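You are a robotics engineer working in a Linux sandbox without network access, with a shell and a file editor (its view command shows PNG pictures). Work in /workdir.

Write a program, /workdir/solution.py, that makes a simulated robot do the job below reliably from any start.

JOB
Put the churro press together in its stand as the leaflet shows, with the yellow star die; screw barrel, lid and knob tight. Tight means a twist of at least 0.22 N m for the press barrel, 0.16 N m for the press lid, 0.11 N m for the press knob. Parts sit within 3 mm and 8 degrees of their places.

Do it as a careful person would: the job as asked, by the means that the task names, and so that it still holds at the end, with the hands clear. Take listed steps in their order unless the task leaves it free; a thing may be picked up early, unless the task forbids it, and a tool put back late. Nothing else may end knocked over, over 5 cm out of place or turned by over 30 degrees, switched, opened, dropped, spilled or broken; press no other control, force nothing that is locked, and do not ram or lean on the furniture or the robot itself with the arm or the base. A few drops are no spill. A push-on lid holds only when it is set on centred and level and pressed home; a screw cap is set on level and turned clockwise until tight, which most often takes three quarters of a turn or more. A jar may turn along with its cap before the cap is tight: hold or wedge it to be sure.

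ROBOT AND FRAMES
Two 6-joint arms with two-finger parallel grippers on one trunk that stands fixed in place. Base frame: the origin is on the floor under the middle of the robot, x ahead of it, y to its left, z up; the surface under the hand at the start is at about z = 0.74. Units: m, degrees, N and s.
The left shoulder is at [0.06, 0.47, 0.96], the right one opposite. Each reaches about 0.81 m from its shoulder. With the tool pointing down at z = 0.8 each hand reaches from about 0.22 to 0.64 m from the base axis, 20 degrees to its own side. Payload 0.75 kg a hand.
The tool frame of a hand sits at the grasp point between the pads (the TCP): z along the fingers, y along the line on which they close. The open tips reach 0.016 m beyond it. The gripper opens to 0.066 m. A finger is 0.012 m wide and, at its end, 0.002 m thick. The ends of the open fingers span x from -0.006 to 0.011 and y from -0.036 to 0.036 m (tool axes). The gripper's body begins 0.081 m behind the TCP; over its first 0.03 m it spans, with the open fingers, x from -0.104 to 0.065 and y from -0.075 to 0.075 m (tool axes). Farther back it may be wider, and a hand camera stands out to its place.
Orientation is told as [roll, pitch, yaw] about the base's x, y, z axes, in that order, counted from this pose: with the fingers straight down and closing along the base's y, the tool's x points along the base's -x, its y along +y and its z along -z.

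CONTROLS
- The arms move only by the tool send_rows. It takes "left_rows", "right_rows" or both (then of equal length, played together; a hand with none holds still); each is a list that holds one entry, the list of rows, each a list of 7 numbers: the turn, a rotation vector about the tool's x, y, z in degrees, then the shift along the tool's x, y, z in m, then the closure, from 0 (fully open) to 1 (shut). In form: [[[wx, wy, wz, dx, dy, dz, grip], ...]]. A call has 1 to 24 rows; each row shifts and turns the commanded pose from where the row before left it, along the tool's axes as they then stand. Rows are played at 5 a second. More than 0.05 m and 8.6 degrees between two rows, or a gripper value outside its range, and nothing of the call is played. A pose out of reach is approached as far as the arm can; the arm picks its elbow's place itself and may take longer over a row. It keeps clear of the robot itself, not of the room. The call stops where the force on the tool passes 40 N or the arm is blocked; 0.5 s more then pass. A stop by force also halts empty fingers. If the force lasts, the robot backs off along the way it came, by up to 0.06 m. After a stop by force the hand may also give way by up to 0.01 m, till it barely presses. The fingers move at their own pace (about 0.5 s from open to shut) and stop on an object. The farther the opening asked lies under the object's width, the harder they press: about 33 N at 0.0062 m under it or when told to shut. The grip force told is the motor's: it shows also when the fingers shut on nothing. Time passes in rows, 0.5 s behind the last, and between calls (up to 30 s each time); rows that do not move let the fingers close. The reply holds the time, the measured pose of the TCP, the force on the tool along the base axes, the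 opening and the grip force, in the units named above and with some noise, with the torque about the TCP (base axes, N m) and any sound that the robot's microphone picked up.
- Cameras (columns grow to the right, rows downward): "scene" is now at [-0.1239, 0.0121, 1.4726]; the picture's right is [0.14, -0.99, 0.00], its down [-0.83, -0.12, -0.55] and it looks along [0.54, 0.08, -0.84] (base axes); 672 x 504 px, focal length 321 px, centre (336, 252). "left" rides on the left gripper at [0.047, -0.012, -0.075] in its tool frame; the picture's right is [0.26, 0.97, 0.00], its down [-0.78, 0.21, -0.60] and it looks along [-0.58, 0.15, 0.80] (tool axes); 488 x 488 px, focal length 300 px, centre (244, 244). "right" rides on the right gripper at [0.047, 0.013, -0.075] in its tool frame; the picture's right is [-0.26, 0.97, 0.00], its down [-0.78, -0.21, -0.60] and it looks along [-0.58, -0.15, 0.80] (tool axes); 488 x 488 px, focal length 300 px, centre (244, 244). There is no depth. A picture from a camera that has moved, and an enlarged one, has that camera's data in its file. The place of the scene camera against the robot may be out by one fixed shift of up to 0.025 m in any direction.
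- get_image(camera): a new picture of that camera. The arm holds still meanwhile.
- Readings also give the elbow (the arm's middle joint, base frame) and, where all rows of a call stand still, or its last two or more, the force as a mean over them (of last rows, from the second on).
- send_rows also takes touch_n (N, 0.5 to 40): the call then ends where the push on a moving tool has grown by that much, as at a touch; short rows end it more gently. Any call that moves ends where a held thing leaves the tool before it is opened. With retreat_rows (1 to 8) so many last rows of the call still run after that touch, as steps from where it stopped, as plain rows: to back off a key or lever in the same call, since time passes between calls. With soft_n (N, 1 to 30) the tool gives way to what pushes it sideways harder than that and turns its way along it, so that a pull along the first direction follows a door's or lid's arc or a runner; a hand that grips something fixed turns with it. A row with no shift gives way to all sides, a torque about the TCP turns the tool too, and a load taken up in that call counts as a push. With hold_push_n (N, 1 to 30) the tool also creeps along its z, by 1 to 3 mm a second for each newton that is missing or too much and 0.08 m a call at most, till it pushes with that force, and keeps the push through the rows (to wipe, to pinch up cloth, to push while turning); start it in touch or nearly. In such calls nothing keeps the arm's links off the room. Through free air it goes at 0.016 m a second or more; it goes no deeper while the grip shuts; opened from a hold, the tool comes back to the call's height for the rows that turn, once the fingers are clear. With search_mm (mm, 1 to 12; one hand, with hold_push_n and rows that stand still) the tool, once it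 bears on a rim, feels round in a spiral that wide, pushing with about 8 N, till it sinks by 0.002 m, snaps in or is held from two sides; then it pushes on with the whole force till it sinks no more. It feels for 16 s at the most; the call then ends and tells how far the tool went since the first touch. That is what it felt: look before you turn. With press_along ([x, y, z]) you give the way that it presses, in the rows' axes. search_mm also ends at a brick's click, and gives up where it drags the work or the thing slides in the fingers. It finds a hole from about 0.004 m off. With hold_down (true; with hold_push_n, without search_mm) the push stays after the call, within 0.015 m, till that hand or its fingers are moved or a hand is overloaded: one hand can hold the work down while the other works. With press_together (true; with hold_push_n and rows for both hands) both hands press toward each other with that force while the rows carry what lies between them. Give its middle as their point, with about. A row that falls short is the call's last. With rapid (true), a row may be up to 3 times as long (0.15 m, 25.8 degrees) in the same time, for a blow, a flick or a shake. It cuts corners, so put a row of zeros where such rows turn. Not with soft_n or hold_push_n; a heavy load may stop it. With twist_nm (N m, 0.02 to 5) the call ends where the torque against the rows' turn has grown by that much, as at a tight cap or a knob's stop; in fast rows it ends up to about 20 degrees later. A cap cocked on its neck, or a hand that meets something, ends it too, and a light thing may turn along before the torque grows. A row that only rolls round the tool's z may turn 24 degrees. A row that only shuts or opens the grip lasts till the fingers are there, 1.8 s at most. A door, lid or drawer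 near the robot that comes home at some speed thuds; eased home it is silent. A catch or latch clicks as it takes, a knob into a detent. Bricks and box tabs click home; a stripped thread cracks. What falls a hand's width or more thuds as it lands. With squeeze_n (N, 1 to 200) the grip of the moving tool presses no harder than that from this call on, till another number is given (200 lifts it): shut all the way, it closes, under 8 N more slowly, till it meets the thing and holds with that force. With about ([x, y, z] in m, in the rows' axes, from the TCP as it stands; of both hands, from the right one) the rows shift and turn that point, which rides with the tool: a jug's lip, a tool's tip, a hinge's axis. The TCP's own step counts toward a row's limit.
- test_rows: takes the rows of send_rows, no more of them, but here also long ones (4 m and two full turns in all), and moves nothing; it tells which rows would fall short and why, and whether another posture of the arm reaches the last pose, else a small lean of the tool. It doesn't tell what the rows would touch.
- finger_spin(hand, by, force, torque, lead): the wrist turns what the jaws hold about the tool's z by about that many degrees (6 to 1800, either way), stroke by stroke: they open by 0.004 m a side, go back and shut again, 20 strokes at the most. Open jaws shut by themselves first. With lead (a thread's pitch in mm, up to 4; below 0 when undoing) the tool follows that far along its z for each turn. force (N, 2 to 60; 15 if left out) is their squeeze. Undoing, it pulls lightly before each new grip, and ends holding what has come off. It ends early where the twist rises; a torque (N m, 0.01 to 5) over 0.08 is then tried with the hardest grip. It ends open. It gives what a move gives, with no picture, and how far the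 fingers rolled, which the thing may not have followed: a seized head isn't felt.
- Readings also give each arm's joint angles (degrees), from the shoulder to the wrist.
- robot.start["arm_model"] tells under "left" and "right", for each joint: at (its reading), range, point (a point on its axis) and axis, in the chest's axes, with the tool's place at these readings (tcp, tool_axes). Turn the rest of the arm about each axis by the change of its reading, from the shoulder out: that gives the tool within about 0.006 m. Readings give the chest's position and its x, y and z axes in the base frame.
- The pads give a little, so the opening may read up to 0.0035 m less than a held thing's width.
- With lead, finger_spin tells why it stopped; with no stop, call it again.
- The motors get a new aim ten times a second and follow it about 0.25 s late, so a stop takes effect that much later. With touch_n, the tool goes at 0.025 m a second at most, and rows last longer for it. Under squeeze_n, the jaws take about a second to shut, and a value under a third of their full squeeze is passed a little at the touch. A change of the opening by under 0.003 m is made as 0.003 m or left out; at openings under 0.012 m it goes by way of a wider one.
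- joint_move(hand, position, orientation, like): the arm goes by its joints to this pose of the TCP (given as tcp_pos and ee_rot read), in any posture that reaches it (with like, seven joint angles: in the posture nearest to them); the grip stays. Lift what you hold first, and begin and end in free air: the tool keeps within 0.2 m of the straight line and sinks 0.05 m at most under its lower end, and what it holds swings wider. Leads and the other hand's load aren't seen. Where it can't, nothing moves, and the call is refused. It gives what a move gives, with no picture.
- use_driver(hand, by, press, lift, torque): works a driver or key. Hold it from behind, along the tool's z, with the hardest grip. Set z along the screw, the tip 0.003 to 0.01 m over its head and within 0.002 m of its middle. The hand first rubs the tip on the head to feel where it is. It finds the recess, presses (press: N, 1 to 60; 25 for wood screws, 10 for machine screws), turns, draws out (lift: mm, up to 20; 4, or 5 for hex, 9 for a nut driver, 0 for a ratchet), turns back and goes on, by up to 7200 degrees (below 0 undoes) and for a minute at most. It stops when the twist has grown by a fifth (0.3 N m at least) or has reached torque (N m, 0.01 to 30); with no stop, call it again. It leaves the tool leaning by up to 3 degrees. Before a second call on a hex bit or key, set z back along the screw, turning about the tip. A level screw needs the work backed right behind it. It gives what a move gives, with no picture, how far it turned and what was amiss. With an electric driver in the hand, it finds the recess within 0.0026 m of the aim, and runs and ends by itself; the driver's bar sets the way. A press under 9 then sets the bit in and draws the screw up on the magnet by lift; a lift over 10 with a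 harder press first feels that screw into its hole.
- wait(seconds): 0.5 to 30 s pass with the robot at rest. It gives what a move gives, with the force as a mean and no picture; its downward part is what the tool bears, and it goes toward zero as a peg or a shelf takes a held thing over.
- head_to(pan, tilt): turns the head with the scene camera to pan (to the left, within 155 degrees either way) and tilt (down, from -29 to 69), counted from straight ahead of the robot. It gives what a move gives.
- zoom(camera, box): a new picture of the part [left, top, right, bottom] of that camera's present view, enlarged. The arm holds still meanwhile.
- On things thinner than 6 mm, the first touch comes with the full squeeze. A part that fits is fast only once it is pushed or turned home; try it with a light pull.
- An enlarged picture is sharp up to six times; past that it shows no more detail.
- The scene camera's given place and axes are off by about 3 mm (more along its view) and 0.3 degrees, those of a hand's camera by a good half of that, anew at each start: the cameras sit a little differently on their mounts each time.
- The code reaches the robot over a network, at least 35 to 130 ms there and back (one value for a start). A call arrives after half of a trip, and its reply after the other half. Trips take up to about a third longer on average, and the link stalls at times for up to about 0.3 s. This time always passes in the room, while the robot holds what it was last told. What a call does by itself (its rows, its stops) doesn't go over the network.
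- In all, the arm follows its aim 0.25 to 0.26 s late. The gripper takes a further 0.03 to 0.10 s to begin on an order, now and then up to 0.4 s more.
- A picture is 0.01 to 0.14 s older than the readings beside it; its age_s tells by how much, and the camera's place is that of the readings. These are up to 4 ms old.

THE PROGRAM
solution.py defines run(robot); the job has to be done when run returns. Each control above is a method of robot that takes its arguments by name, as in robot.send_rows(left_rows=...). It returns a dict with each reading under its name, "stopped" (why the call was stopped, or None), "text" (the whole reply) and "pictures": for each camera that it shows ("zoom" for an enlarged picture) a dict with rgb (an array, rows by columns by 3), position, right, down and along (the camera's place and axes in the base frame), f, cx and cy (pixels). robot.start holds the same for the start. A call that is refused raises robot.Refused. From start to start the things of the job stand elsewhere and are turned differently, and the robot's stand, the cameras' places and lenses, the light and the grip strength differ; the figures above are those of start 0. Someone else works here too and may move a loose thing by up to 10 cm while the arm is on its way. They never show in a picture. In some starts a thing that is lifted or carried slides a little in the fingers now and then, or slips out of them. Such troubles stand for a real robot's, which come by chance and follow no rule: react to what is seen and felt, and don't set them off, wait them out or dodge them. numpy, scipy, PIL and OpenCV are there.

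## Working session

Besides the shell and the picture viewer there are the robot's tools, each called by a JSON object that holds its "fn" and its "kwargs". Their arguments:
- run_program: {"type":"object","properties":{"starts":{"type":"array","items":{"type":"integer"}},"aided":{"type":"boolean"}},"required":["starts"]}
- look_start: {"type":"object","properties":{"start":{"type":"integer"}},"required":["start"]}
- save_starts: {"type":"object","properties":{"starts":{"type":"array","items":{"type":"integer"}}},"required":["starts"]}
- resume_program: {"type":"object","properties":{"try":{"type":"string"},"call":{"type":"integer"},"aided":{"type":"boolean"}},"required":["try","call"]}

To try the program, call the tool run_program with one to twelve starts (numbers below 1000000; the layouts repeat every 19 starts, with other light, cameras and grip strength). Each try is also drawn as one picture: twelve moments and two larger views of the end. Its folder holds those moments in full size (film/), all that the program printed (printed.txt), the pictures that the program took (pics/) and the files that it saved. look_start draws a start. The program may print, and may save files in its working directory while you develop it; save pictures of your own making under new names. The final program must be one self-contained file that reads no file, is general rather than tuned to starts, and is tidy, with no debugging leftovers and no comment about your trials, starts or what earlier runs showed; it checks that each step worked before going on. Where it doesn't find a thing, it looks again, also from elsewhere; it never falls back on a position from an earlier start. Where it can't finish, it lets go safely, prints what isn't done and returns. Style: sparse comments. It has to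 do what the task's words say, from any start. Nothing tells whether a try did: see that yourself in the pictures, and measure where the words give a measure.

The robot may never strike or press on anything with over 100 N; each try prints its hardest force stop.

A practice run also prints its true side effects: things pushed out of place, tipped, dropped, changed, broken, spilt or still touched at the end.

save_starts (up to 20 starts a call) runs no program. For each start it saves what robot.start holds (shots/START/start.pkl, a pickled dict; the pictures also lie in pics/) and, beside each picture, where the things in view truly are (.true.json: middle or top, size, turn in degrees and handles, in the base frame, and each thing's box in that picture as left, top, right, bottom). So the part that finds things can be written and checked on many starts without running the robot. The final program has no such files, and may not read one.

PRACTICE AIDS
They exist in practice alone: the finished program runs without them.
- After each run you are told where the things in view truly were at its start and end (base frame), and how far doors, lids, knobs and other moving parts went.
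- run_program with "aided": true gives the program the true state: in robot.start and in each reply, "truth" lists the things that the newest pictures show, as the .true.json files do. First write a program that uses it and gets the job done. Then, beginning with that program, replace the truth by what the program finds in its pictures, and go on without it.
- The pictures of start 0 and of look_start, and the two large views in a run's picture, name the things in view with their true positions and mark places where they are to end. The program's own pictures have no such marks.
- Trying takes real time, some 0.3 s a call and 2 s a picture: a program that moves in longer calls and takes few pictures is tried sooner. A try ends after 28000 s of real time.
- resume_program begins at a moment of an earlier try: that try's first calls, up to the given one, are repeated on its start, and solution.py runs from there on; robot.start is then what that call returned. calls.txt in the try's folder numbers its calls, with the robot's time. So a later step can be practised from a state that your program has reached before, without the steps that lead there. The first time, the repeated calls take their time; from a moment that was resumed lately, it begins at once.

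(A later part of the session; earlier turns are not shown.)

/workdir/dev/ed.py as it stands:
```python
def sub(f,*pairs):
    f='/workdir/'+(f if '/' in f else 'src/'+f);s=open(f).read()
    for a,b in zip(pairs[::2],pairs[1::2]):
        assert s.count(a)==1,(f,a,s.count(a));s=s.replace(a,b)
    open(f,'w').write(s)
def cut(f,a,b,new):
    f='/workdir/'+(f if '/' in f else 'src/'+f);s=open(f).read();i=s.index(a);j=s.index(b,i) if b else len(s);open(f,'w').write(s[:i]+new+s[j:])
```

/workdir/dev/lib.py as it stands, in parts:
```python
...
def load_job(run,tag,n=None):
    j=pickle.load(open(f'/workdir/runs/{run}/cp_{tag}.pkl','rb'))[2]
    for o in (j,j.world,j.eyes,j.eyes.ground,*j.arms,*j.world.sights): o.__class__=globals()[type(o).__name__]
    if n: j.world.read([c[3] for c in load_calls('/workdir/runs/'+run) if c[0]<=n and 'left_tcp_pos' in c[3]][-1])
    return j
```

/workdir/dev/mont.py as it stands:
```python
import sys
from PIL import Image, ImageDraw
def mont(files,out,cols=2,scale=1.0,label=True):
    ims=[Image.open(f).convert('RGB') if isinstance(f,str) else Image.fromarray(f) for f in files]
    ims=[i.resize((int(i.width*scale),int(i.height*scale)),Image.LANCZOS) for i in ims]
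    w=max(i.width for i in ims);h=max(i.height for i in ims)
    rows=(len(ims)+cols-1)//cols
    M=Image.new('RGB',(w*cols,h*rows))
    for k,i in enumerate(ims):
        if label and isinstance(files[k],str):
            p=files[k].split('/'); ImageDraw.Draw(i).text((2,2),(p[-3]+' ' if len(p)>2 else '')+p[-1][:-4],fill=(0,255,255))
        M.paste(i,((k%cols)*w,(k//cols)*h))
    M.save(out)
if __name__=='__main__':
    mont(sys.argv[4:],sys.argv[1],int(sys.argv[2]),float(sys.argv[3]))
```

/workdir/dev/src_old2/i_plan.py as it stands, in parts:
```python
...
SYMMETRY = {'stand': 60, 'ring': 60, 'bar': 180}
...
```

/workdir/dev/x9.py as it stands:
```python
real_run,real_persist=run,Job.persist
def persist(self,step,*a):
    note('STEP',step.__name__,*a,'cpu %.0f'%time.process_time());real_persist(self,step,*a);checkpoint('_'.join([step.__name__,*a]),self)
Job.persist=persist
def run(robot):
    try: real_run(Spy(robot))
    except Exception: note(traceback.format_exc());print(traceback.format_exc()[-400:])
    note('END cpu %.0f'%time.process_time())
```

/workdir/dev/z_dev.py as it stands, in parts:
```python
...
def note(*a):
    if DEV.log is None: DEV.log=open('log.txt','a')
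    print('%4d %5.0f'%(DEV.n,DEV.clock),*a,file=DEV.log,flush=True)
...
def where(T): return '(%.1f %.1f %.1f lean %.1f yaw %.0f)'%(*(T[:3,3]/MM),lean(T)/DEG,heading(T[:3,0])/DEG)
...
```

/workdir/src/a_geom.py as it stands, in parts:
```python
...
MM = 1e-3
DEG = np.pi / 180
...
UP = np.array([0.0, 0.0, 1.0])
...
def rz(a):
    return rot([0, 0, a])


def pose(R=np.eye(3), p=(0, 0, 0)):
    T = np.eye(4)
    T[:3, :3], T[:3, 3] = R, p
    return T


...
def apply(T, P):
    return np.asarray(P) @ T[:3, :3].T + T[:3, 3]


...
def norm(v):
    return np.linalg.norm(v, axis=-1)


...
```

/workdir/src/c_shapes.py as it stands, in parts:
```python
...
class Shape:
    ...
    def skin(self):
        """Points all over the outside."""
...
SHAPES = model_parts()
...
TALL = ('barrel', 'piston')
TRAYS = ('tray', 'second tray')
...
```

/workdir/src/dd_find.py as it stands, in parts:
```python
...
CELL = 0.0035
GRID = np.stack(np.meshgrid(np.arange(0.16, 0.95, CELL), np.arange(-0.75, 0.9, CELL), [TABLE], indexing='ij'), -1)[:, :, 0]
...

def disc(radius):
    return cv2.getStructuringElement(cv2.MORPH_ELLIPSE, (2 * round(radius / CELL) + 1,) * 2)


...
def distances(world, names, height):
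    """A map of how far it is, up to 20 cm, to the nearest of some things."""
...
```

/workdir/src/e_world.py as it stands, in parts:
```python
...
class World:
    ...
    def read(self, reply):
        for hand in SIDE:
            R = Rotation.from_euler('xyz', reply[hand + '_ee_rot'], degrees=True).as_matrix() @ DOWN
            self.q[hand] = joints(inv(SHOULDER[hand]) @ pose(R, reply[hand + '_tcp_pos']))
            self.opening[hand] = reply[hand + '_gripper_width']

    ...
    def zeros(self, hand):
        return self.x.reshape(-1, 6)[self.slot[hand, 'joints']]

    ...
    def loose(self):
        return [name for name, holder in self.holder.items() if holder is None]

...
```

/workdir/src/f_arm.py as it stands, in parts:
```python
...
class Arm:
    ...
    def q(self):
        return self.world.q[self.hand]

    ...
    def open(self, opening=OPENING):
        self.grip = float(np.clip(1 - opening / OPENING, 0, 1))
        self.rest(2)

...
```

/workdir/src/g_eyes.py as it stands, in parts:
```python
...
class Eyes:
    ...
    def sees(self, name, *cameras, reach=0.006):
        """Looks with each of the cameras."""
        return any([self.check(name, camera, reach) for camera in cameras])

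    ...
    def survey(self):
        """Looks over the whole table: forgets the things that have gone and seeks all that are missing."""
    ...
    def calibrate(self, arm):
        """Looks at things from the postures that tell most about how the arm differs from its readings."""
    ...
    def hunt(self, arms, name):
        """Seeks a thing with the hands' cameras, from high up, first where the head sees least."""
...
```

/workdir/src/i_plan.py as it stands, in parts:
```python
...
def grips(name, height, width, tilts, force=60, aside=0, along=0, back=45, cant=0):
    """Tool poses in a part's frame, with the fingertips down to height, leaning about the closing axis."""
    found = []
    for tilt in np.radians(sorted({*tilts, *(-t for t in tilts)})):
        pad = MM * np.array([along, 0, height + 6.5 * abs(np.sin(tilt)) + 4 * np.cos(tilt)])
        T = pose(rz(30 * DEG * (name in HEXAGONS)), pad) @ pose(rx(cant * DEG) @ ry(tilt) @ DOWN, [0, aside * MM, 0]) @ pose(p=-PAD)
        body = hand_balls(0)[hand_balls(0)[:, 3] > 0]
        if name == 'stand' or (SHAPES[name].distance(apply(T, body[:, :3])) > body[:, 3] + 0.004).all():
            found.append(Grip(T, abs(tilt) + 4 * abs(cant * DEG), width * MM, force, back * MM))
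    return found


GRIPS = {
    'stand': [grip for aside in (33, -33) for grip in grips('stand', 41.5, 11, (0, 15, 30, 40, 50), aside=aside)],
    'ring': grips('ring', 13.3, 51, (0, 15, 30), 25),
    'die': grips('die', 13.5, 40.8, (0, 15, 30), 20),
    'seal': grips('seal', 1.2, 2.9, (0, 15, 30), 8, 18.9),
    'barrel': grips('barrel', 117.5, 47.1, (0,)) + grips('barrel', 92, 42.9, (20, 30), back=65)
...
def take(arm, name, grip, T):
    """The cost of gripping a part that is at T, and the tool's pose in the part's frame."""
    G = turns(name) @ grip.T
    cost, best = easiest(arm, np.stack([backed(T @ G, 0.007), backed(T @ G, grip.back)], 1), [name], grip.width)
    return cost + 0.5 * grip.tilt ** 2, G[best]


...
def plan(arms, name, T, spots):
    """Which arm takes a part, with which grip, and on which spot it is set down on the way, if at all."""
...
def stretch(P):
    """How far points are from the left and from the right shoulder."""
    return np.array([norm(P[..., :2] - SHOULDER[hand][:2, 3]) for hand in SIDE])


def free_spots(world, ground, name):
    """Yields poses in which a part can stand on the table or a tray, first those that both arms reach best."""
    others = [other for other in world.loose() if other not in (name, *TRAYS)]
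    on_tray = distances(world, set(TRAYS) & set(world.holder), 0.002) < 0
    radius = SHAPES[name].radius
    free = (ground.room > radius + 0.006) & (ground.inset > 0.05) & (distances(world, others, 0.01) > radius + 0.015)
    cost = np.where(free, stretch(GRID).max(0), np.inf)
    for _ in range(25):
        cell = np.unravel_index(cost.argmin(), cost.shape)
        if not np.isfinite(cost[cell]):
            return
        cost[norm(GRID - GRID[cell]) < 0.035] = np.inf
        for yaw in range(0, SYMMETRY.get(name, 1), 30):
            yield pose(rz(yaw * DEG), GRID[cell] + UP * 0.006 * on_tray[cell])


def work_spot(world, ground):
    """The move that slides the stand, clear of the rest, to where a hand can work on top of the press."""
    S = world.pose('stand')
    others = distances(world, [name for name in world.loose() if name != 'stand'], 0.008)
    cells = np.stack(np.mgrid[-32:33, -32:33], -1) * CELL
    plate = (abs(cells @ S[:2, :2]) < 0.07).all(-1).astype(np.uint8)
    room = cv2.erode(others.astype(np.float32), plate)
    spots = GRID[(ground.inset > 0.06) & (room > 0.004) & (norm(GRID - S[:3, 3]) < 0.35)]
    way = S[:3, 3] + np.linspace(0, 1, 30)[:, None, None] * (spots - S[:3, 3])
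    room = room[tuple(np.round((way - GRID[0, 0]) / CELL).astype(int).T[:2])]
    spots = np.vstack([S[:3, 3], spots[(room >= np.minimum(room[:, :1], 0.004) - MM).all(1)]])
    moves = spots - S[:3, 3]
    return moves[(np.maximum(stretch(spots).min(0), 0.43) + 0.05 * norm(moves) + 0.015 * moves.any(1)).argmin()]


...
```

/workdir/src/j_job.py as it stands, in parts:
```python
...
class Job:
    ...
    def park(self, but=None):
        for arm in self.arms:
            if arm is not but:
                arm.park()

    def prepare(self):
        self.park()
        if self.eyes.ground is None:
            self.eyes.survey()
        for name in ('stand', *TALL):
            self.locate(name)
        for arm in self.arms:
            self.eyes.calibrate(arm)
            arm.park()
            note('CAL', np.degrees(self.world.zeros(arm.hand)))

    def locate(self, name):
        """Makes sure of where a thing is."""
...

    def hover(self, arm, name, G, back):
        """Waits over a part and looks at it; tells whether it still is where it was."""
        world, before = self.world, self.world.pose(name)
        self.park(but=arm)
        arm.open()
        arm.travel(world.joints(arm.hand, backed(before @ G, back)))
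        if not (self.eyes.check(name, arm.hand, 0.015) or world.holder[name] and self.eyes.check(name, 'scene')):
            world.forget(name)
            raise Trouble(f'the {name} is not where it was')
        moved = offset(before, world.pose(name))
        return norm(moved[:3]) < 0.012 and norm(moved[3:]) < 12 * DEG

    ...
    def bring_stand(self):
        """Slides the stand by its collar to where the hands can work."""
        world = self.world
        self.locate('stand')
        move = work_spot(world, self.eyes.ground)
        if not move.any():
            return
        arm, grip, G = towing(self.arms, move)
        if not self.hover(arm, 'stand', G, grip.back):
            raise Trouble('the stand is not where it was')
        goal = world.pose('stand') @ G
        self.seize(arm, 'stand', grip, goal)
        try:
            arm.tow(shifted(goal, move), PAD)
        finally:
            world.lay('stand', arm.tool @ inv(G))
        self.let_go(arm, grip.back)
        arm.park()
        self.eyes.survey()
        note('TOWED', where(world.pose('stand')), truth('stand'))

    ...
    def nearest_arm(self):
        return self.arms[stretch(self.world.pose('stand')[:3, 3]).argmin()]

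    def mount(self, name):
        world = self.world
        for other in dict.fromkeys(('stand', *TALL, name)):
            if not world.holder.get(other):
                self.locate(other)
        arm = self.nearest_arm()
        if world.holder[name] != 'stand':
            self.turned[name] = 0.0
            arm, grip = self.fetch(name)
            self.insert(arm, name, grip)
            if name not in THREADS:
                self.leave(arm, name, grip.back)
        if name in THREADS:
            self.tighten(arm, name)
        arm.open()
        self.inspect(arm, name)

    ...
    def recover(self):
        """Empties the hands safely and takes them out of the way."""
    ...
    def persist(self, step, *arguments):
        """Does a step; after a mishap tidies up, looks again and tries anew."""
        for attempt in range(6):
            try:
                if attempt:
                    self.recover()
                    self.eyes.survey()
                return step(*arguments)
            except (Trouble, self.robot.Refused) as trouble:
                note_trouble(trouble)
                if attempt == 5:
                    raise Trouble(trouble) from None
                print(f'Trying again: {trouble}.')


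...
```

```bash
cd /workdir && grep -E "FIND|PLAN" runs/026_start67/log.txt | cut -c1-150 | head -30; cat > dev/u16.py <<'EOF'
exec(open('/workdir/dev/lib.py').read())
j=load_job('026_start67','mount_lid')
for a in j.arms: a.failures=Counter(); j.world.q[a.hand]=a.home
w=j.world
print(where(w.pose('bar')))
for a in j.arms:
    for g in GRIPS['bar']:
        c=take(a,'bar',g,w.pose('bar'))[0]
        if np.isfinite(c): print(a.hand,'%.0f'%(g.tilt/DEG),g.T[:3,3]/MM,g.T[:3,2],'%.1f'%c)
sp=list(free_spots(w,j.eyes.ground,'bar'));print(len(sp),[where(s) for s in sp[::6]])
t=time.time()
plan(j.arms,'bar',w.pose('bar'),sp);print(time.time()-t)
EOF
export OPENBLAS_NUM_THREADS=1; python3 dev/u16.py; ls runs/026_start67/fit/*survey*
```

```text
  13    10 FIND stand scene 0.93 (333.7 147.7 740.0 lean 0.0 yaw 111) TRUE@13 [0.341, 0.147, 0.765] y-69 t0
  13    10 FIND tray scene 0.84 (329.1 381.4 740.0 lean 0.0 yaw 90) None
  13    10 FIND second tray scene 0.65 (328.9 -102.1 740.0 lean 0.0 yaw 91) None
  13    10 FIND piston scene 0.88 (201.0 -119.9 743.7 lean 0.4 yaw 0) TRUE@13 [0.208, -0.12, 0.838] y-11 t0
  13    10 FIND barrel scene 0.75 (246.1 -0.8 766.9 lean 88.6 yaw 83) TRUE@13 [0.317, -0.009, 0.768] y172 t89
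  13    10 FIND ring scene 0.91 (375.6 321.4 744.9 lean 0.1 yaw 30) TRUE@13 [0.383, 0.32, 0.758] y-90 t0
  13    10 FIND lid scene 0.95 (374.8 -99.3 748.2 lean 0.2 yaw 0) TRUE@13 [0.383, -0.1, 0.757] y-90 t0
  13    10 FIND die scene 0.94 (286.9 382.8 744.7 lean 0.1 yaw -0) TRUE@13 [0.293, 0.38, 0.758] y-90 t0
  13    10 FIND seal scene 0.89 (378.6 434.5 748.0 lean 0.5 yaw -0) TRUE@13 [0.383, 0.43, 0.756] y-90 t0
  13    10 FIND bar scene 0.97 (218.4 17.9 740.6 lean 0.6 yaw 91) TRUE@13 [0.226, 0.018, 0.748] y-89 t0
  13    10 FIND green die scene 0.91 (288.0 302.9 743.6 lean 0.5 yaw -0) None
  13    10 FIND white die scene 0.97 (284.3 460.7 749.2 lean 0.4 yaw -0) None
  13    10 FIND knob scene 0.82 (416.5 -216.8 742.0 lean 0.4 yaw 0) TRUE@13 [0.42, -0.216, 0.759] y155 t0
  13    10 FIND piston holder scene 0.76 (379.6 -184.0 748.2 lean 0.0 yaw -0) None
  13    10 FIND die holder scene None None
  74   142 FIND barrel scene 0.78 (286.7 -8.9 766.7 lean 88.6 yaw 82) TRUE@74 [0.353, -0.018, 0.768] y88 t89
  74   142 FIND die holder scene None None
  76   142 PLAN ring left tilt 0 cost 0.7 (direct 0.7, first 0.3 last 0.4) False
 131   210 PLAN die left tilt 0 cost 0.7 (direct 0.7, first 0.3 last 0.4) False
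 178   263 PLAN seal left tilt 0 cost 0.8 (direct 0.8, first 0.4 last 0.4) False
 218   310 PLAN barrel right tilt 60 cost 7.8 (direct inf, first 1.1 last 0.2) (426.0 65.5 740.0 lean 0.0 yaw 0)
 256   364 PLAN barrel left tilt 0 cost 1.4 (direct 1.4, first 0.1 last 0.2) False
 407   562 PLAN piston left tilt 30 cost 0.9 (direct 0.9, first 0.0 last 0.4) False
 477   637 PLAN lid left tilt 30 cost 7.4 (direct inf, first 0.4 last 0.6) (454.0 209.0 740.0 lean 0.0 yaw 0)
 514   699 PLAN lid left tilt 0 cost 2.2 (direct 2.2, first 0.5 last 0.6) False
 671   903 PLAN bar left tilt 0 cost 3.3 (direct 3.3, first 1.0 last 0.1) False
 688   924 FIND die holder scene 0.96 (288.1 379.3 748.3 lean 0.0 yaw 0) None
 690   924 PLAN bar left tilt 0 cost 3.3 (direct 3.3, first 1.0 last 0.1) False
 705   943 PLAN bar left tilt 0 cost 3.4 (direct 3.4, first 1.0 last 0.1) False
 720   961 PLAN bar left tilt 0 cost 3.4 (direct 3.4, first 1.0 last 0.1) False
(223.8 18.3 740.0 lean 0.1 yaw 91)
left 60 [20.   -3.11 22.59] [ 0.    0.26 -0.97] 2.8
left 60 [20.    3.11 22.59] [ 0.   -0.26 -0.97] 1.9
left 60 [-20.    -3.11  22.59] [ 0.    0.26 -0.97] 2.1
left 60 [-20.     3.11  22.59] [ 0.   -0.26 -0.97] 2.1
left 60 [45.   -3.11 22.59] [ 0.    0.26 -0.97] 4.4
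left 60 [45.    3.11 22.59] [ 0.   -0.26 -0.97] 2.2
left 60 [-45.    -3.11  22.59] [ 0.    0.26 -0.97] 2.4
left 60 [-45.     3.11  22.59] [ 0.   -0.26 -0.97] 1.0
right 60 [20.   -3.11 22.59] [ 0.    0.26 -0.97] 3.3
right 60 [20.    3.11 22.59] [ 0.   -0.26 -0.97] 2.1
right 60 [-20.    -3.11  22.59] [ 0.    0.26 -0.97] 1.9
right 60 [-20.     3.11  22.59] [ 0.   -0.26 -0.97] 2.9
right 60 [45.   -3.11 22.59] [ 0.    0.26 -0.97] 6.0
right 60 [45.    3.11 22.59] [ 0.   -0.26 -0.97] 2.1
right 60 [-45.    -3.11  22.59] [ 0.    0.26 -0.97] 1.9
right 60 [-45.     3.11  22.59] [ 0.   -0.26 -0.97] 3.0
150 ['(517.0 -137.5 740.0 lean 0.0 yaw 0)', '(552.0 -144.5 740.0 lean 0.0 yaw 0)', '(520.5 -172.5 740.0 lean 0.0 yaw 0)', '(289.5 -305.5 740.0 lean 0.0 yaw 0)', '(587.0 -144.5 740.0 lean 0.0 yaw 0)', '(555.5 -179.5 740.0 lean 0.0 yaw 0)', '(324.5 -305.5 740.0 lean 0.0 yaw 0)', '(524.0 -207.5 740.0 lean 0.0 yaw 0)', '(359.5 -305.5 740.0 lean 0.0 yaw 0)', '(622.0 -148.0 740.0 lean 0.0 yaw 0)', '(590.5 -179.5 740.0 lean 0.0 yaw 0)', '(293.0 -340.5 740.0 lean 0.0 yaw 0)', '(394.5 -305.5 740.0 lean 0.0 yaw 0)', '(559.0 -214.5 740.0 lean 0.0 yaw 0)', '(527.5 -242.5 740.0 lean 0.0 yaw 0)', '(328.0 -340.5 740.0 lean 0.0 yaw 0)', '(657.0 -151.5 740.0 lean 0.0 yaw 0)', '(625.5 -183.0 740.0 lean 0.0 yaw 0)', '(363.0 -340.5 740.0 lean 0.0 yaw 0)', '(429.5 -312.5 740.0 lean 0.0 yaw 0)', '(594.0 -214.5 740.0 lean 0.0 yaw 0)', '(510.0 -277.5 740.0 lean 0.0 yaw 0)', '(289.5 -375.5 740.0 lean 0.0 yaw 0)', '(562.5 -249.5 740.0 lean 0.0 yaw 0)', '(464.5 -309.0 740.0 lean 0.0 yaw 0)']
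   0     0 PLAN bar left tilt 40 cost inf (direct inf, first 1.0 last 0.1) False
runs/026_start67/fit/0013_survey.jpg
runs/026_start67/fit/0074_survey.jpg
runs/026_start67/fit/0688_survey.jpg
runs/026_start67/fit/0703_survey.jpg
runs/026_start67/fit/0718_survey.jpg
runs/026_start67/fit/0733_survey.jpg
runs/026_start67/fit/0748_survey.jpgTraceback (most recent call last):
  File "/workdir/dev/u16.py", line 12, in <module>
    plan(j.arms,'bar',w.pose('bar'),sp);print(time.time()-t)
    ~~~~^^^^^^^^^^^^^^^^^^^^^^^^^^^^^^^
  File "/workdir/src/i_plan.py", line 121, in plan
    raise Trouble(f'no arm can bring the {name}')
Trouble: no arm can bring the bar
```

View /workdir/runs/026_start67/fit/0688_survey.jpg

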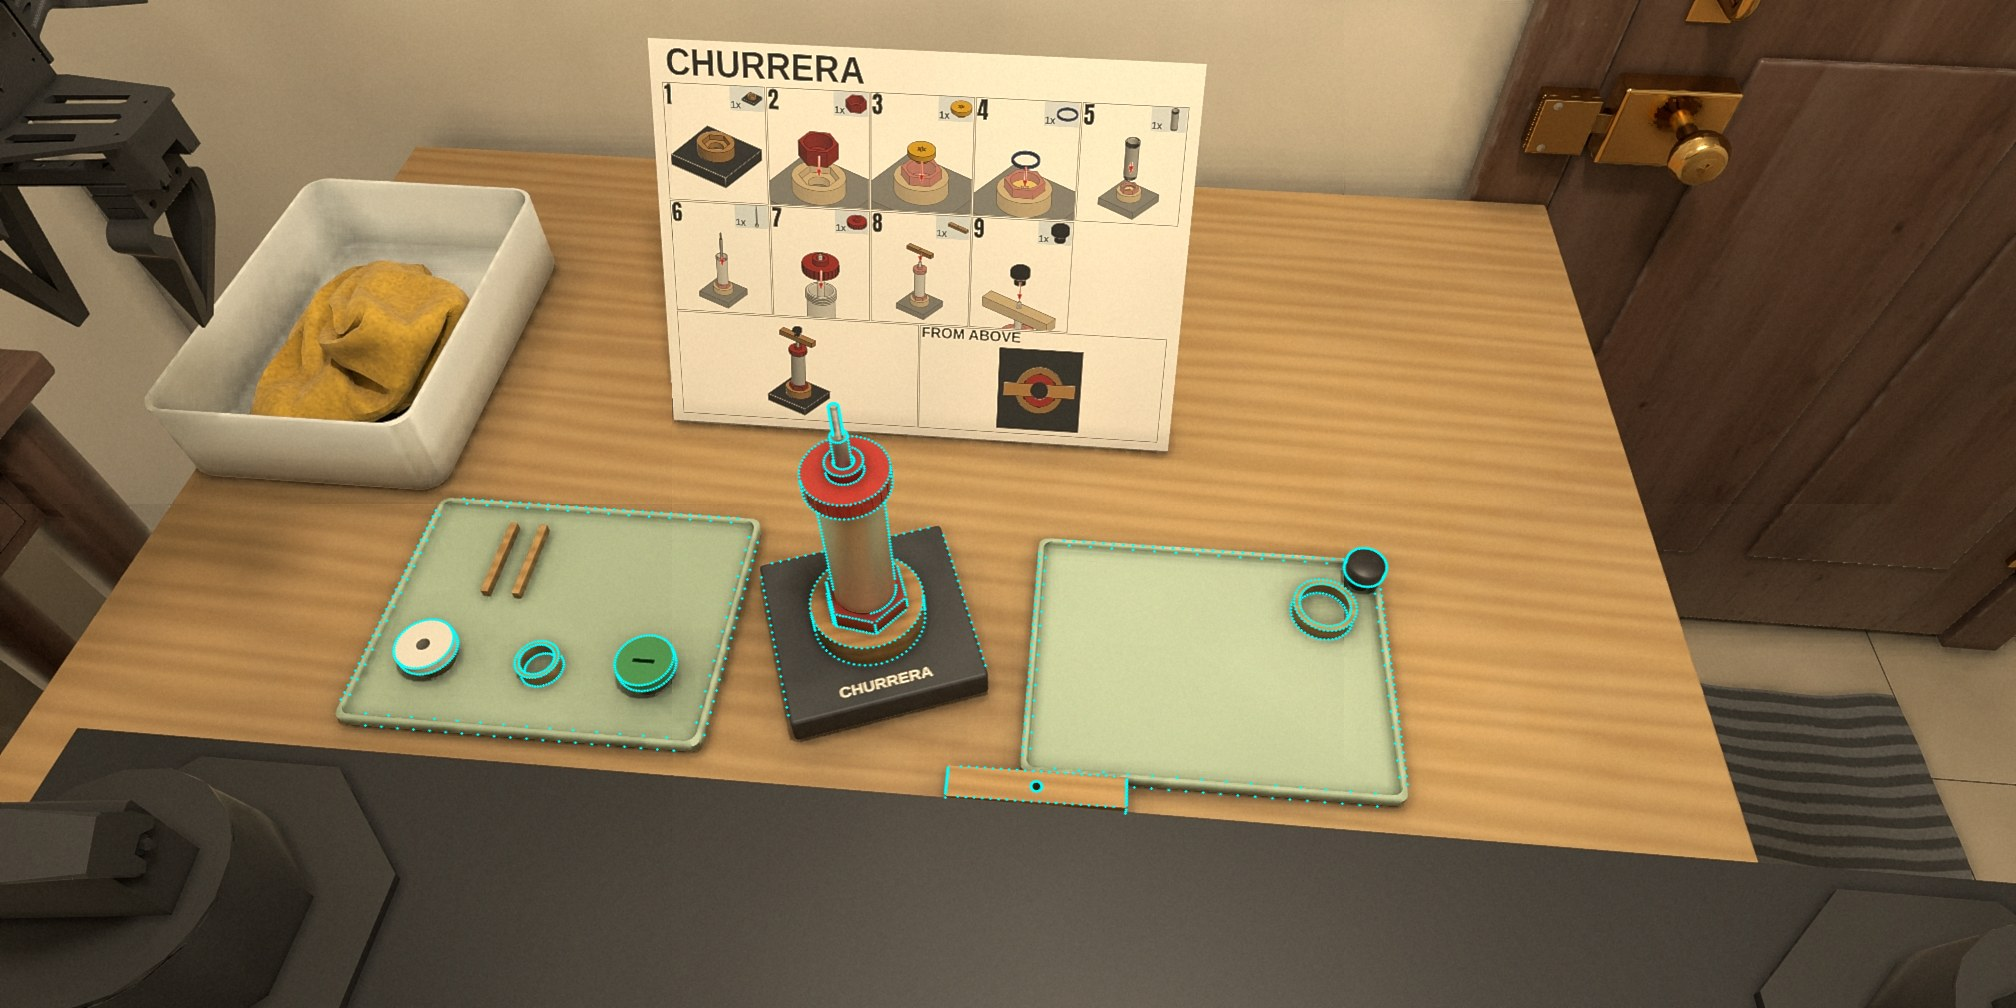

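```bash
cd /workdir && cat src/c_shapes.py | sed -n 60,170p
```

```text
            a = np.linspace(0, 2 * np.pi, n, endpoint=False)
            out = np.stack([np.cos(a), np.sin(a), 0 * a], 1)
            return self.edge(out * (section - radius) + UP * (z - radius), np.cross(UP, out), radius, out, UP)
        corners = np.c_[section, np.full(len(section), z)]
        t = np.linspace(0.07, 0.93, n)[:, None]
        for A, B in zip(corners, np.roll(corners, -1, 0)):
            out = unit(np.cross(B - A, UP))
            self.edge(A + t * (B - A) - radius * (out + UP), unit(B - A), radius, out, UP)
        return self

    def wall(self, section, z0, z1, n):
        Z = np.linspace(z0, z1, n + 2)[1:-1, None] * UP
        if np.ndim(section) == 0:
            return self.edge(Z, UP, section).edge(Z, -UP, section)
        for corner in section:
            self.edge(Z + [*corner, 0], UP)
        return self

    def distance(self, P):
        least = np.full(len(P), 9.0)
        for section, z0, z1, hole in self.solids:
            side = outside(section, P) if hole is None else np.maximum(outside(section, P), -outside(hole, P))
            end = np.maximum(z0 - P[:, 2], P[:, 2] - z1)
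            least = np.minimum(least, np.where((side > 0) & (end > 0), np.hypot(side, end), np.maximum(side, end)))
        return least

    def hides(self, P, eye, grow=-0.15 * MM):
        d = eye - P
        hidden = np.zeros(len(P), bool)
        for section, z0, z1, hole in self.solids:
            a, b = crossing(section, P[:, :2], d[:, :2], grow)
            t = (np.array([[z0 - grow], [z1 + grow]]) - P[:, 2]) / (d[:, 2] + 1e-12)
            a, b = np.maximum(np.maximum(a, t.min(0)), 0), np.minimum(np.minimum(b, t.max(0)), 1)
            hit = b > a
            if hole is not None:
                c, e = crossing(hole, P[:, :2], d[:, :2], -grow)
                hit &= (c > a) | (e < b)
            hidden |= hit
        return hidden

    def outline(self, eye):
        """The edge points that show from eye, and their directions."""
        P, along, first, second, radius = np.split(self.edges, [3, 6, 9, 12], 1)
        view = eye - P
        view = view - along * (view * along).sum(1)[:, None]
        n = unit(np.cross(along, view))
        n *= np.where((n * (first + second)).sum(1) < 0, -1, 1)[:, None]
        s = np.minimum(radius / np.maximum(norm(view), 1e-9)[:, None], 1)
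        n = n * np.sqrt(1 - s * s) + unit(view) * s
        P = P + radius * n
        ok = (radius[:, 0] == 0) | (((n * first).sum(1) >= 0) & ((n * second).sum(1) >= 0))
        ok &= ~self.hides(P, eye)
        return P[ok], along[ok]

    def skin(self):
        """Points all over the outside."""
        rings = []
        for section, z0, z1, _ in self.solids:
            if np.ndim(section) == 0:
                round_it = unit(polygon(16, 1)) * section
            else:
                round_it = np.vstack([section + t * (np.roll(section, 1, 0) - section) for t in np.arange(6) / 6])
            for z in np.linspace(z0, z1, 2 + int((z1 - z0) / 0.025)):
                rings.append(np.c_[round_it, np.full(len(round_it), z)])
        return np.vstack(rings)


def model_parts():
    nut, socket, plank = polygon(6, 51), polygon(6, 52.15), rectangle(119.7, 21.8)
    return {
        'stand': Shape().solid(rectangle(137.2, 137.2), 0, 26.6).solid(40, 27, 39.75, 15.7)
        .solid(40, 38.75, 50.6, socket).rim(rectangle(140, 140), 28, 20, 4).rim(40, 50.6, 64).rim(40, 28, 64)
        .wall(40, 28, 50.6, 8).rim(socket, 50.6, 12).rim(socket, 39.75, 12).rim(15.7, 39.75, 40).rim(15.7, 28, 40),
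        'ring': Shape().solid(nut, 0, 2.9, 13.9).solid(nut, 0, 23.8, 21.06).rim(nut, 23.8, 12).rim(nut, 0, 12)
        .wall(nut, 0, 23.8, 8).rim(21.06, 23.8, 64).rim(13.9, 2.9, 40).rim(13.9, 0, 40).rim(21.06, 2.9, 40),
        'die': Shape().solid(20.4, 9.7, 17.8).solid(11, 0, 17.8).rim(20.4, 17.8, 64).rim(20.4, 9.7, 64)
        .wall(20.4, 9.7, 17.8, 3).rim(11, 0, 32).wall(11, 0, 9.7, 4),
        'seal': Shape().solid(20.35, 0, 3.7, 17.43).rim(20.35, 3.7, 64).rim(20.35, 0, 64).rim(17.43, 3.7, 64)
        .rim(17.43, 0, 64),
        'barrel': Shape().solid(20.5, 0, 12).solid(21.47, 10, 105).solid(21.47, 10, 129.7, 19)
        .solid(23.55, 116, 128, 19).rim(19, 129.7, 64).rim(22.6, 129.7, 64).wall(23.55, 116, 128, 5)
        .wall(21.47, 12, 116, 30).rim(20.5, 0, 64).rim(17.6, 0, 64).rim(21.5, 115.5, 64),
        'piston': Shape().solid(16.9, 0, 16.3).solid(5.3, 0, 170.5).solid(2.92, 0, 194.7).rim(16.9, 16.3, 64)
        .rim(16.9, 0, 64).wall(16.9, 0, 16.3, 8).wall(5.3, 16.3, 170.5, 60).rim(5.3, 170.5, 24)
        .wall(2.92, 170.5, 194.7, 22).rim(2.92, 195.6, 32, 0.9).rim(5.3, 16.3, 24),
        'lid': Shape().solid(27.9, 0, 13.5, 6.42).solid(11.9, 12.5, 21.5, 6.42).rim(27.9, 13.5, 64).rim(27.9, 0, 64)
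        .wall(27.9, 0, 13.5, 4).rim(11.9, 21.5, 40).rim(11.9, 13.5, 40).rim(6.42, 21.5, 32),
        'bar': Shape().solid(plank, 0, 15.5, 3.55).rim(plank, 15.5, 20).rim(plank, 0, 20).wall(plank, 0, 15.5, 4)
        .rim(3.55, 15.5, 24),
        'knob': Shape().solid(14.1, 14.1, 23.4).solid(14.85, 14.1, 22).solid(9.4, 0, 16).rim(14.85, 24.2, 64, 2.2)
        .rim(14.85, 14.1, 64).wall(14.85, 14.1, 22, 4).rim(9.4, 0, 40).wall(9.4, 0, 14.1, 5),
    }


def model_others(die):
    tray = Shape().solid(rectangle(256, 196), 0, 4).solid(rectangle(257, 197), 0, 11, rectangle(250, 190))
    tray.rim(rectangle(259, 199), 12, 30, 2.5).rim(rectangle(249, 189), 11, 14).rim(rectangle(257, 197), 0, 20)
    holders = {name: Shape().solid(r, 0, z, hole).rim(r, z, 48).rim(hole, z, 48).rim(r, 0, 48).rim(hole, 0, 48)
               for name, r, hole, z in (('piston holder', 22.8, 18.8, 12), ('die holder', 15.2, 12.2, 12))}
    return {'tray': tray, 'second tray': tray, 'green die': die, 'white die': die, **holders}


SHAPES = model_parts()
SHAPES.update(model_others(SHAPES['die']))
SYMMETRY = {'stand': 180, 'ring': 60, 'bar': 180, 'tray': 180, 'second tray': 180}
TALL = ('barrel', 'piston')
TRAYS = ('tray', 'second tray')
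HEAVY = ('stand', *TRAYS)
ROUGH = ('piston holder', 'die holder', *TRAYS)
```

```bash
cd /workdir && grep -E "STEP|END" runs/026_start69/log.txt | cut -c1-80; grep -E "STEP|END|TROUBLE" runs/026_start67/log.txt | cut -c1-140 | head -8; sed -n 1,134p src/d_vision.py
```

```text
   0     0 STEP prepare cpu 0
  66   147 STEP bring_stand cpu 19
 101   191 STEP mount ring cpu 22
 151   252 STEP mount die cpu 23
 219   346 STEP mount seal cpu 25
 269   413 STEP mount barrel cpu 26
 443   665 STEP mount piston cpu 31
 520   754 STEP mount lid cpu 33
 678   959 STEP mount bar cpu 36
 747  1052 STEP mount knob cpu 38
1002  1403 STEP square_bar cpu 41
1046  1458 STEP recover cpu 44
1050  1469 END cpu 44
   0     0 STEP prepare cpu 0
  65   142 STEP bring_stand cpu 23
  66   142 STEP mount ring cpu 23
 126   206 STEP mount die cpu 31
 173   259 STEP mount seal cpu 32
 214   306 STEP mount barrel cpu 34
 404   558 STEP mount piston cpu 39
 474   633 STEP mount lid cpu 41
# ---------------------------------------------------------------- pictures

FRAME = {'scene': np.array([672, 504]), 'left': np.array([488, 488]), 'right': np.array([488, 488])}
FINGER_FACES = np.unique(ConvexHull(FINGER).equations.round(6), axis=0)
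Fit = namedtuple('Fit', 'T info score share blur')

# Ranges of hue, saturation and brightness, the last against the bright parts of the picture.
COLOURS = {'red': ((-15, 20), (0.35, 1), (0.08, 9)), 'yellow': ((36, 60), (0.62, 1), (0.25, 9)),
           'green': ((90, 150), (0.34, 1), (0.1, 9)), 'blue': ((195, 250), (0.2, 1), (0.05, 9)),
           'white': ((-60, 300), (0, 0.36), (0.6, 9)), 'dark': ((-60, 300), (0, 0.45), (0, 0.52)),
           'steel': ((-60, 60), (0, 0.48), (0, 9)), 'wood': ((26, 46), (0.4, 0.74), (0.3, 9)),
           'pale green': ((55, 140), (0.1, 0.38), (0.35, 9))}


def fingers_hide(P, eye, opening):
    """Which points the fingers hide from eye, all in the tool's frame."""
    hidden = np.zeros(len(P), bool)
    for side in (1, -1):
        A, B = (X * [1, side, 1] - [0, opening / 2, 0] for X in (P, eye))
        rate = (B - A) @ FINGER_FACES[:, :3].T + 1e-12
        t = (1.5 * MM - FINGER_FACES[:, 3] - A @ FINGER_FACES[:, :3].T) / rate
        hidden |= np.where(rate < 0, t, 0).max(1).clip(0) < np.where(rate > 0, t, 1).min(1).clip(None, 1)
    return hidden


def balls_hide(P, eye, centres, radii):
    rays, C = unit(P - eye), centres - eye
    along = np.clip(rays @ C.T, 0, norm(P - eye)[:, None])
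    return (C * C).sum(1) + along * (along - 2 * rays @ C.T) < radii ** 2


def direction_bins(normals):
    return np.round(heading(normals.T) / np.pi * 12).astype(int) % 12


class Picture:
    """A picture with its edges. Poses and points are in the camera's frame."""

    def __init__(self, data):
        self.rgb = np.asarray(data['rgb'], np.uint8)
        self.f, self.centre = data['f'], np.array([data['cx'], data['cy']]) - 0.5
        self.size, self.masks = np.array(self.rgb.shape[1::-1]), {}
        r, g, b = cv2.split(cv2.GaussianBlur(np.sqrt(self.rgb.astype(np.float32) / 255 + 0.02), (0, 0), 0.9))
        tones = cv2.merge([(r + g + b) / 3, r - g, 0.4 * (r + g) - 0.8 * b])
        self.gx, self.gy = cv2.Sobel(tones, -1, 1, 0) / 8, cv2.Sobel(tones, -1, 0, 1) / 8

    def pixels(self, P):
        return self.centre + self.f * P[..., :2] / np.maximum(P[..., 2:], 1e-3)

    def inside(self, uv, border=3):
        return ((uv > border) & (uv < self.size - 1 - border)).all(-1)

    def index(self, P):
        uv = np.clip(self.pixels(P) + 0.5, 0, self.size - 1).astype(int)
        return uv[..., 1], uv[..., 0]

    @cached_property
    def hsv(self):
        h, s, v = cv2.split(cv2.cvtColor(cv2.blur(self.rgb, (3, 3)).astype(np.float32) / 255, cv2.COLOR_RGB2HSV))
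        return cv2.merge([((h + 60) % 360 - 60) * (s > 0.14), s, v / max(np.percentile(v[::4, ::4], 85), 0.55)])

    def coloured(self, colour, P):
        if colour not in self.masks:
            self.masks[colour] = cv2.inRange(self.hsv, *zip(*COLOURS[colour])) > 0
        return self.masks[colour][self.index(P)]

    @cached_property
    def edge_maps(self):
        """Blurred edge strength in twelve directions."""
        xx, xy, yy = ((a * b).sum(-1) for a, b in ((self.gx, self.gx), (self.gx, self.gy), (self.gy, self.gy)))
        maps = []
        for k in range(12):
            c, s = math.cos(k * math.pi / 12), math.sin(k * math.pi / 12)
            across = np.maximum(xx * c * c + 2 * xy * c * s + yy * s * s, 0)
            e = np.maximum(np.sqrt(across) - 1.5 * np.sqrt(np.maximum(xx + yy - across, 0)) - 0.002, 0)
            maps.append(cv2.GaussianBlur(cv2.dilate(e / (e + 0.012), np.ones((5, 5))), (0, 0), 2.5))
        return np.array(maps)

    def outline(self, shape, T, hidden):
        """Visible edge points, their pixels and normals, and their share of the whole outline."""
        P, along = shape.outline(inv(T)[:3, 3])
        Q = apply(T, P)
        uv = self.pixels(Q)
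        normals = unit(self.pixels(Q + 1e-4 * along @ T[:3, :3].T) - uv)[:, ::-1] * [1, -1]
        ok = self.inside(uv) & ~hidden(Q)
        return P[ok], uv[ok], normals[ok], ok.sum() / max(len(ok), 1)

    def slide(self, shape, T, hidden, reach):
        """Moves a pose across the picture, by reach pixels at most, to where its outline fits best."""
        P, uv, normals, _ = self.outline(shape, T, hidden)
        if len(P) < 12:
            return T
        maps = np.pad(self.edge_maps, ((0, 0), (reach, reach), (reach, reach)))
        bins = direction_bins(normals)
        votes = sum(maps[k, v:v + 2 * reach + 1, u:u + 2 * reach + 1] for (u, v), k in zip(uv.round().astype(int), bins))
        v, u = np.unravel_index(votes.argmax(), votes.shape)
        return shifted(T, np.array([u - reach, v - reach, 0]) * apply(T, P)[:, 2].mean() / self.f)

    def nearest_edges(self, uv, normals, reach):
        """How far along its normal each point finds an edge, and how surely."""
        s = np.arange(-reach - 0.5, reach + 0.6, 0.5)
        line = (uv[:, None] + normals[:, None] * s[None, :, None]).astype(np.float32)
        gx, gy = (cv2.remap(g, line, None, cv2.INTER_CUBIC) for g in (self.gx, self.gy))
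        nx, ny = normals[:, None, :1], normals[:, None, 1:]
        E = np.maximum(norm(gx * nx + gy * ny) - norm(gx * ny - gy * nx), 0)
        mid = E[:, 1:-1]
        peaks = ((mid >= E[:, :-2]) & (mid > E[:, 2:])) * mid / (mid + 0.03) * np.exp(-(s[1:-1] / reach) ** 2)
        j = peaks.argmax(1) + 1
        a, b, c = (E[np.arange(len(j)), j + k] for k in (-1, 0, 1))
        away = s[j] + 0.25 * np.clip((a - c) / np.minimum(a - 2 * b + c, -1e-9), -1, 1)
        return away, (peaks.max(1) > 0) * b * b / (b * b + 0.007 ** 2)

    def fit(self, shape, T, hidden, doubt, reaches=(12, 8, 6, 4, 3, 2, 2)):
        """Pulls a pose, of covariance doubt, onto the edges near its outline."""
        first, stiffness = T, np.linalg.inv(doubt)
        for reach in reaches:
            P, uv, normals, share = self.outline(shape, T, hidden)
            if len(P) < 16:
                return Fit(T, np.zeros((6, 6)), 0.0, 0.0, MM)
            away, sure = self.nearest_edges(uv, normals, reach)
            Q = apply(T, P)
            g = np.c_[normals, -(normals * Q[:, :2]).sum(1) / Q[:, 2]] * (self.f / Q[:, 2:]) @ T[:3, :3]
            J = np.c_[g, np.cross(P, g)]
            noise = np.hypot(0.35, 0.08 * MM * self.f / Q[:, 2].mean())
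            pull, d = stiffness @ offset(T, first), np.zeros(6)
            for _ in range(4):
                w = sure / (1 + ((away - J @ d) / (0.3 * reach + 0.1)) ** 2) ** 2 * min(1, 30 / len(P)) / noise ** 2
                info = (J.T * w) @ J
                d = np.linalg.solve(info + stiffness, (J.T * w) @ away + pull)
            T = nudged(T, d)
        score = (sure * (abs(away - J @ d) < 2.5 * noise + 0.2)).mean()
        return Fit(T, info, score, share, noise * Q[:, 2].mean() / self.f / shape.size)
```

```bash
cd /workdir && cat > /tmp/e3.py <<'EOF'
exec(open('/workdir/dev/ed.py').read())
cut('j_job.py',"    def prepare","    def hover",'''    def locate(self, *names):
        """Makes sure of where these things are, and the stand and the tall parts."""
        self.park()
        self.eyes.survey()
        for name in ('stand', *TALL, *names):
            if name not in self.world.holder:
                self.eyes.hunt(self.arms, name)
                self.park()

    def prepare(self):
        self.locate()
        for arm in self.arms:
            self.eyes.calibrate(arm)
            arm.park()
            note('CAL', np.degrees(self.world.zeros(arm.hand)))

''')
sub('j_job.py',"        self.locate('stand')\n","        self.locate()\n",
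"""        arm.park()
        self.eyes.survey()
        note('TOWED'""","""        self.locate()
        note('TOWED'""",
"""        for other in dict.fromkeys(('stand', *TALL, name)):
            if not world.holder.get(other):
                self.locate(other)
""","        self.locate(name)\n",
"""                if attempt:
                    self.recover()
                    self.eyes.survey()
""","""                if attempt:
                    self.recover()
""",
"""        arm = self.nearest_arm()
        for _ in range(6):
            if not self.eyes.sees('bar'""","""        self.locate('bar')
        arm = self.nearest_arm()
        for _ in range(6):
            if not self.eyes.sees('bar'""")
sub('i_plan.py',"abs(tilt) + 4 * abs(cant * DEG)","abs(tilt) + 3 * abs(cant * DEG)")
cut('i_plan.py',"def free_spots","def work_spot",'''def free_spots(world, ground, name):
    """Yields poses in which a part can stand on the table or a tray, first those that both arms reach best."""
    others = [other for other in world.loose() if other not in (name, *TRAYS)]
    on_tray = distances(world, set(TRAYS) & set(world.holder), 0.002) < 0
    room = np.minimum(ground.room - 0.006, distances(world, others, 0.01) - 0.015) * (ground.inset > 0.03)
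    cost = np.where((room > min(SHAPES[name].radius, 0.03)) & (ground.inset > 0.05), stretch(GRID).max(0), np.inf)
    for _ in range(25):
        cell = np.unravel_index(cost.argmin(), cost.shape)
        if not np.isfinite(cost[cell]):
            return
        cost[norm(GRID - GRID[cell]) < 0.035] = np.inf
        for yaw in range(0, SYMMETRY.get(name, 1), 30):
            T = pose(rz(yaw * DEG), GRID[cell] + UP * 0.006 * on_tray[cell])
            if room[cells(apply(T, SHAPES[name].skin()))].min() > -CELL:
                yield T


''')
sub('i_plan.py',"""    cells = np.stack(np.mgrid[-32:33, -32:33], -1) * CELL
    plate = (abs(cells @ S[:2, :2]) < 0.07).all(-1).astype(np.uint8)
""","""    plate = (abs(np.stack(np.mgrid[-32:33, -32:33], -1) * CELL @ S[:2, :2]) < 0.07).all(-1).astype(np.uint8)
""","room = room[tuple(np.round((way - GRID[0, 0]) / CELL).astype(int).T[:2])]","room = room[cells(way)]",
" * (ground.inset > 0.03)\n","\n")
sub('dd_find.py',"def disc(radius):",'''def cells(P):
    return tuple(np.clip(np.round((P - GRID[0, 0])[..., :2] / CELL).astype(int), 0, np.subtract(GRID.shape[:2], 1)).T)


def disc(radius):''')
EOF
python3 /tmp/e3.py; python3 dev/build.py x9.py; export OPENBLAS_NUM_THREADS=1; python3 dev/u16.py | tail -3 | cut -c1-300;  python3 dev/u11.py 0 12| cut -c1-130
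```

```text
1953 lines
52 ['(489.0 2.5 740.0 lean 0.0 yaw 90)', '(492.5 -46.5 740.0 lean 0.0 yaw 90)', '(492.5 107.5 740.0 lean 0.0 yaw 90)', '(524.0 -106.0 740.0 lean 0.0 yaw 120)', '(520.5 -141.0 740.0 lean 0.0 yaw 0)', '(468.0 177.5 740.0 lean 0.0 yaw 90)', '(489.0 -186.5 740.0 lean 0.0 yaw 120)', '(555.5 -148.0 740.0 
   0     0 PLAN bar left tilt 45 cost 3.3 (direct 3.3, first 0.8 last 0.1) False
0.5859429836273193
== 0 (506.5 69.1 740.0 lean 0.0 yaw 67) [289.5 107.5 740. ] [429.04 621.43]
   0     0 TOW left tilt 15 cost 0.5 [-217.04   38.4    -0.  ]
   0     0 PLAN ring left tilt 0 cost 0.7 (direct 0.7, first 0.3 last 0.4) False
   0     0 PLAN die left tilt 0 cost 0.9 (direct 0.9, first 0.4 last 0.4) False
   0     0 PLAN seal left tilt 0 cost 0.8 (direct 0.8, first 0.4 last 0.4) False
   0     0 PLAN barrel right tilt 20 cost 4.5 (direct inf, first 0.1 last 0.2) (268.5 -1.0 740.0 lean 0.0 yaw 0)
   0     0 PLAN piston right tilt 45 cost 2.1 (direct 2.1, first 0.0 last 0.4) False
   0     0 PLAN lid right tilt 0 cost 5.8 (direct inf, first 0.4 last 0.6) (268.5 -8.0 740.0 lean 0.0 yaw 0)
   0     0 PLAN bar right tilt 30 cost 2.1 (direct 2.1, first 0.4 last 0.1) False
   0     0 PLAN knob right tilt 30 cost 6.2 (direct inf, first 0.4 last 0.4) (415.5 65.5 740.0 lean 0.0 yaw 0)
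== 12 (438.1 -12.1 740.0 lean 0.0 yaw -179) [338.5 -60.5 740. ] [599.16 495.23]
   0     0 TOW right tilt 15 cost 0.4 [-99.56 -48.44  -0.  ]
   0     0 PLAN ring left tilt 15 cost 3.0 (direct 3.0, first 0.4 last 0.4) False
   0     0 PLAN die left tilt 15 cost 3.0 (direct 3.0, first 0.3 last 0.4) False
   0     0 PLAN seal left tilt 15 cost 2.8 (direct 2.8, first 0.4 last 0.4) False
   0     0 PLAN barrel right tilt 0 cost 3.0 (direct 3.0, first 0.3 last 0.3) False
   0     0 PLAN piston right tilt 15 cost 0.8 (direct 0.8, first 0.0 last 0.7) False
   0     0 PLAN lid right tilt 0 cost 1.8 (direct 1.8, first 0.4 last 1.4) False
   0     0 PLAN bar right tilt 0 cost 0.6 (direct 0.6, first 0.4 last 0.3) False
   0     0 PLAN knob right tilt 0 cost 1.8 (direct 1.8, first 0.3 last 1.5) False
```

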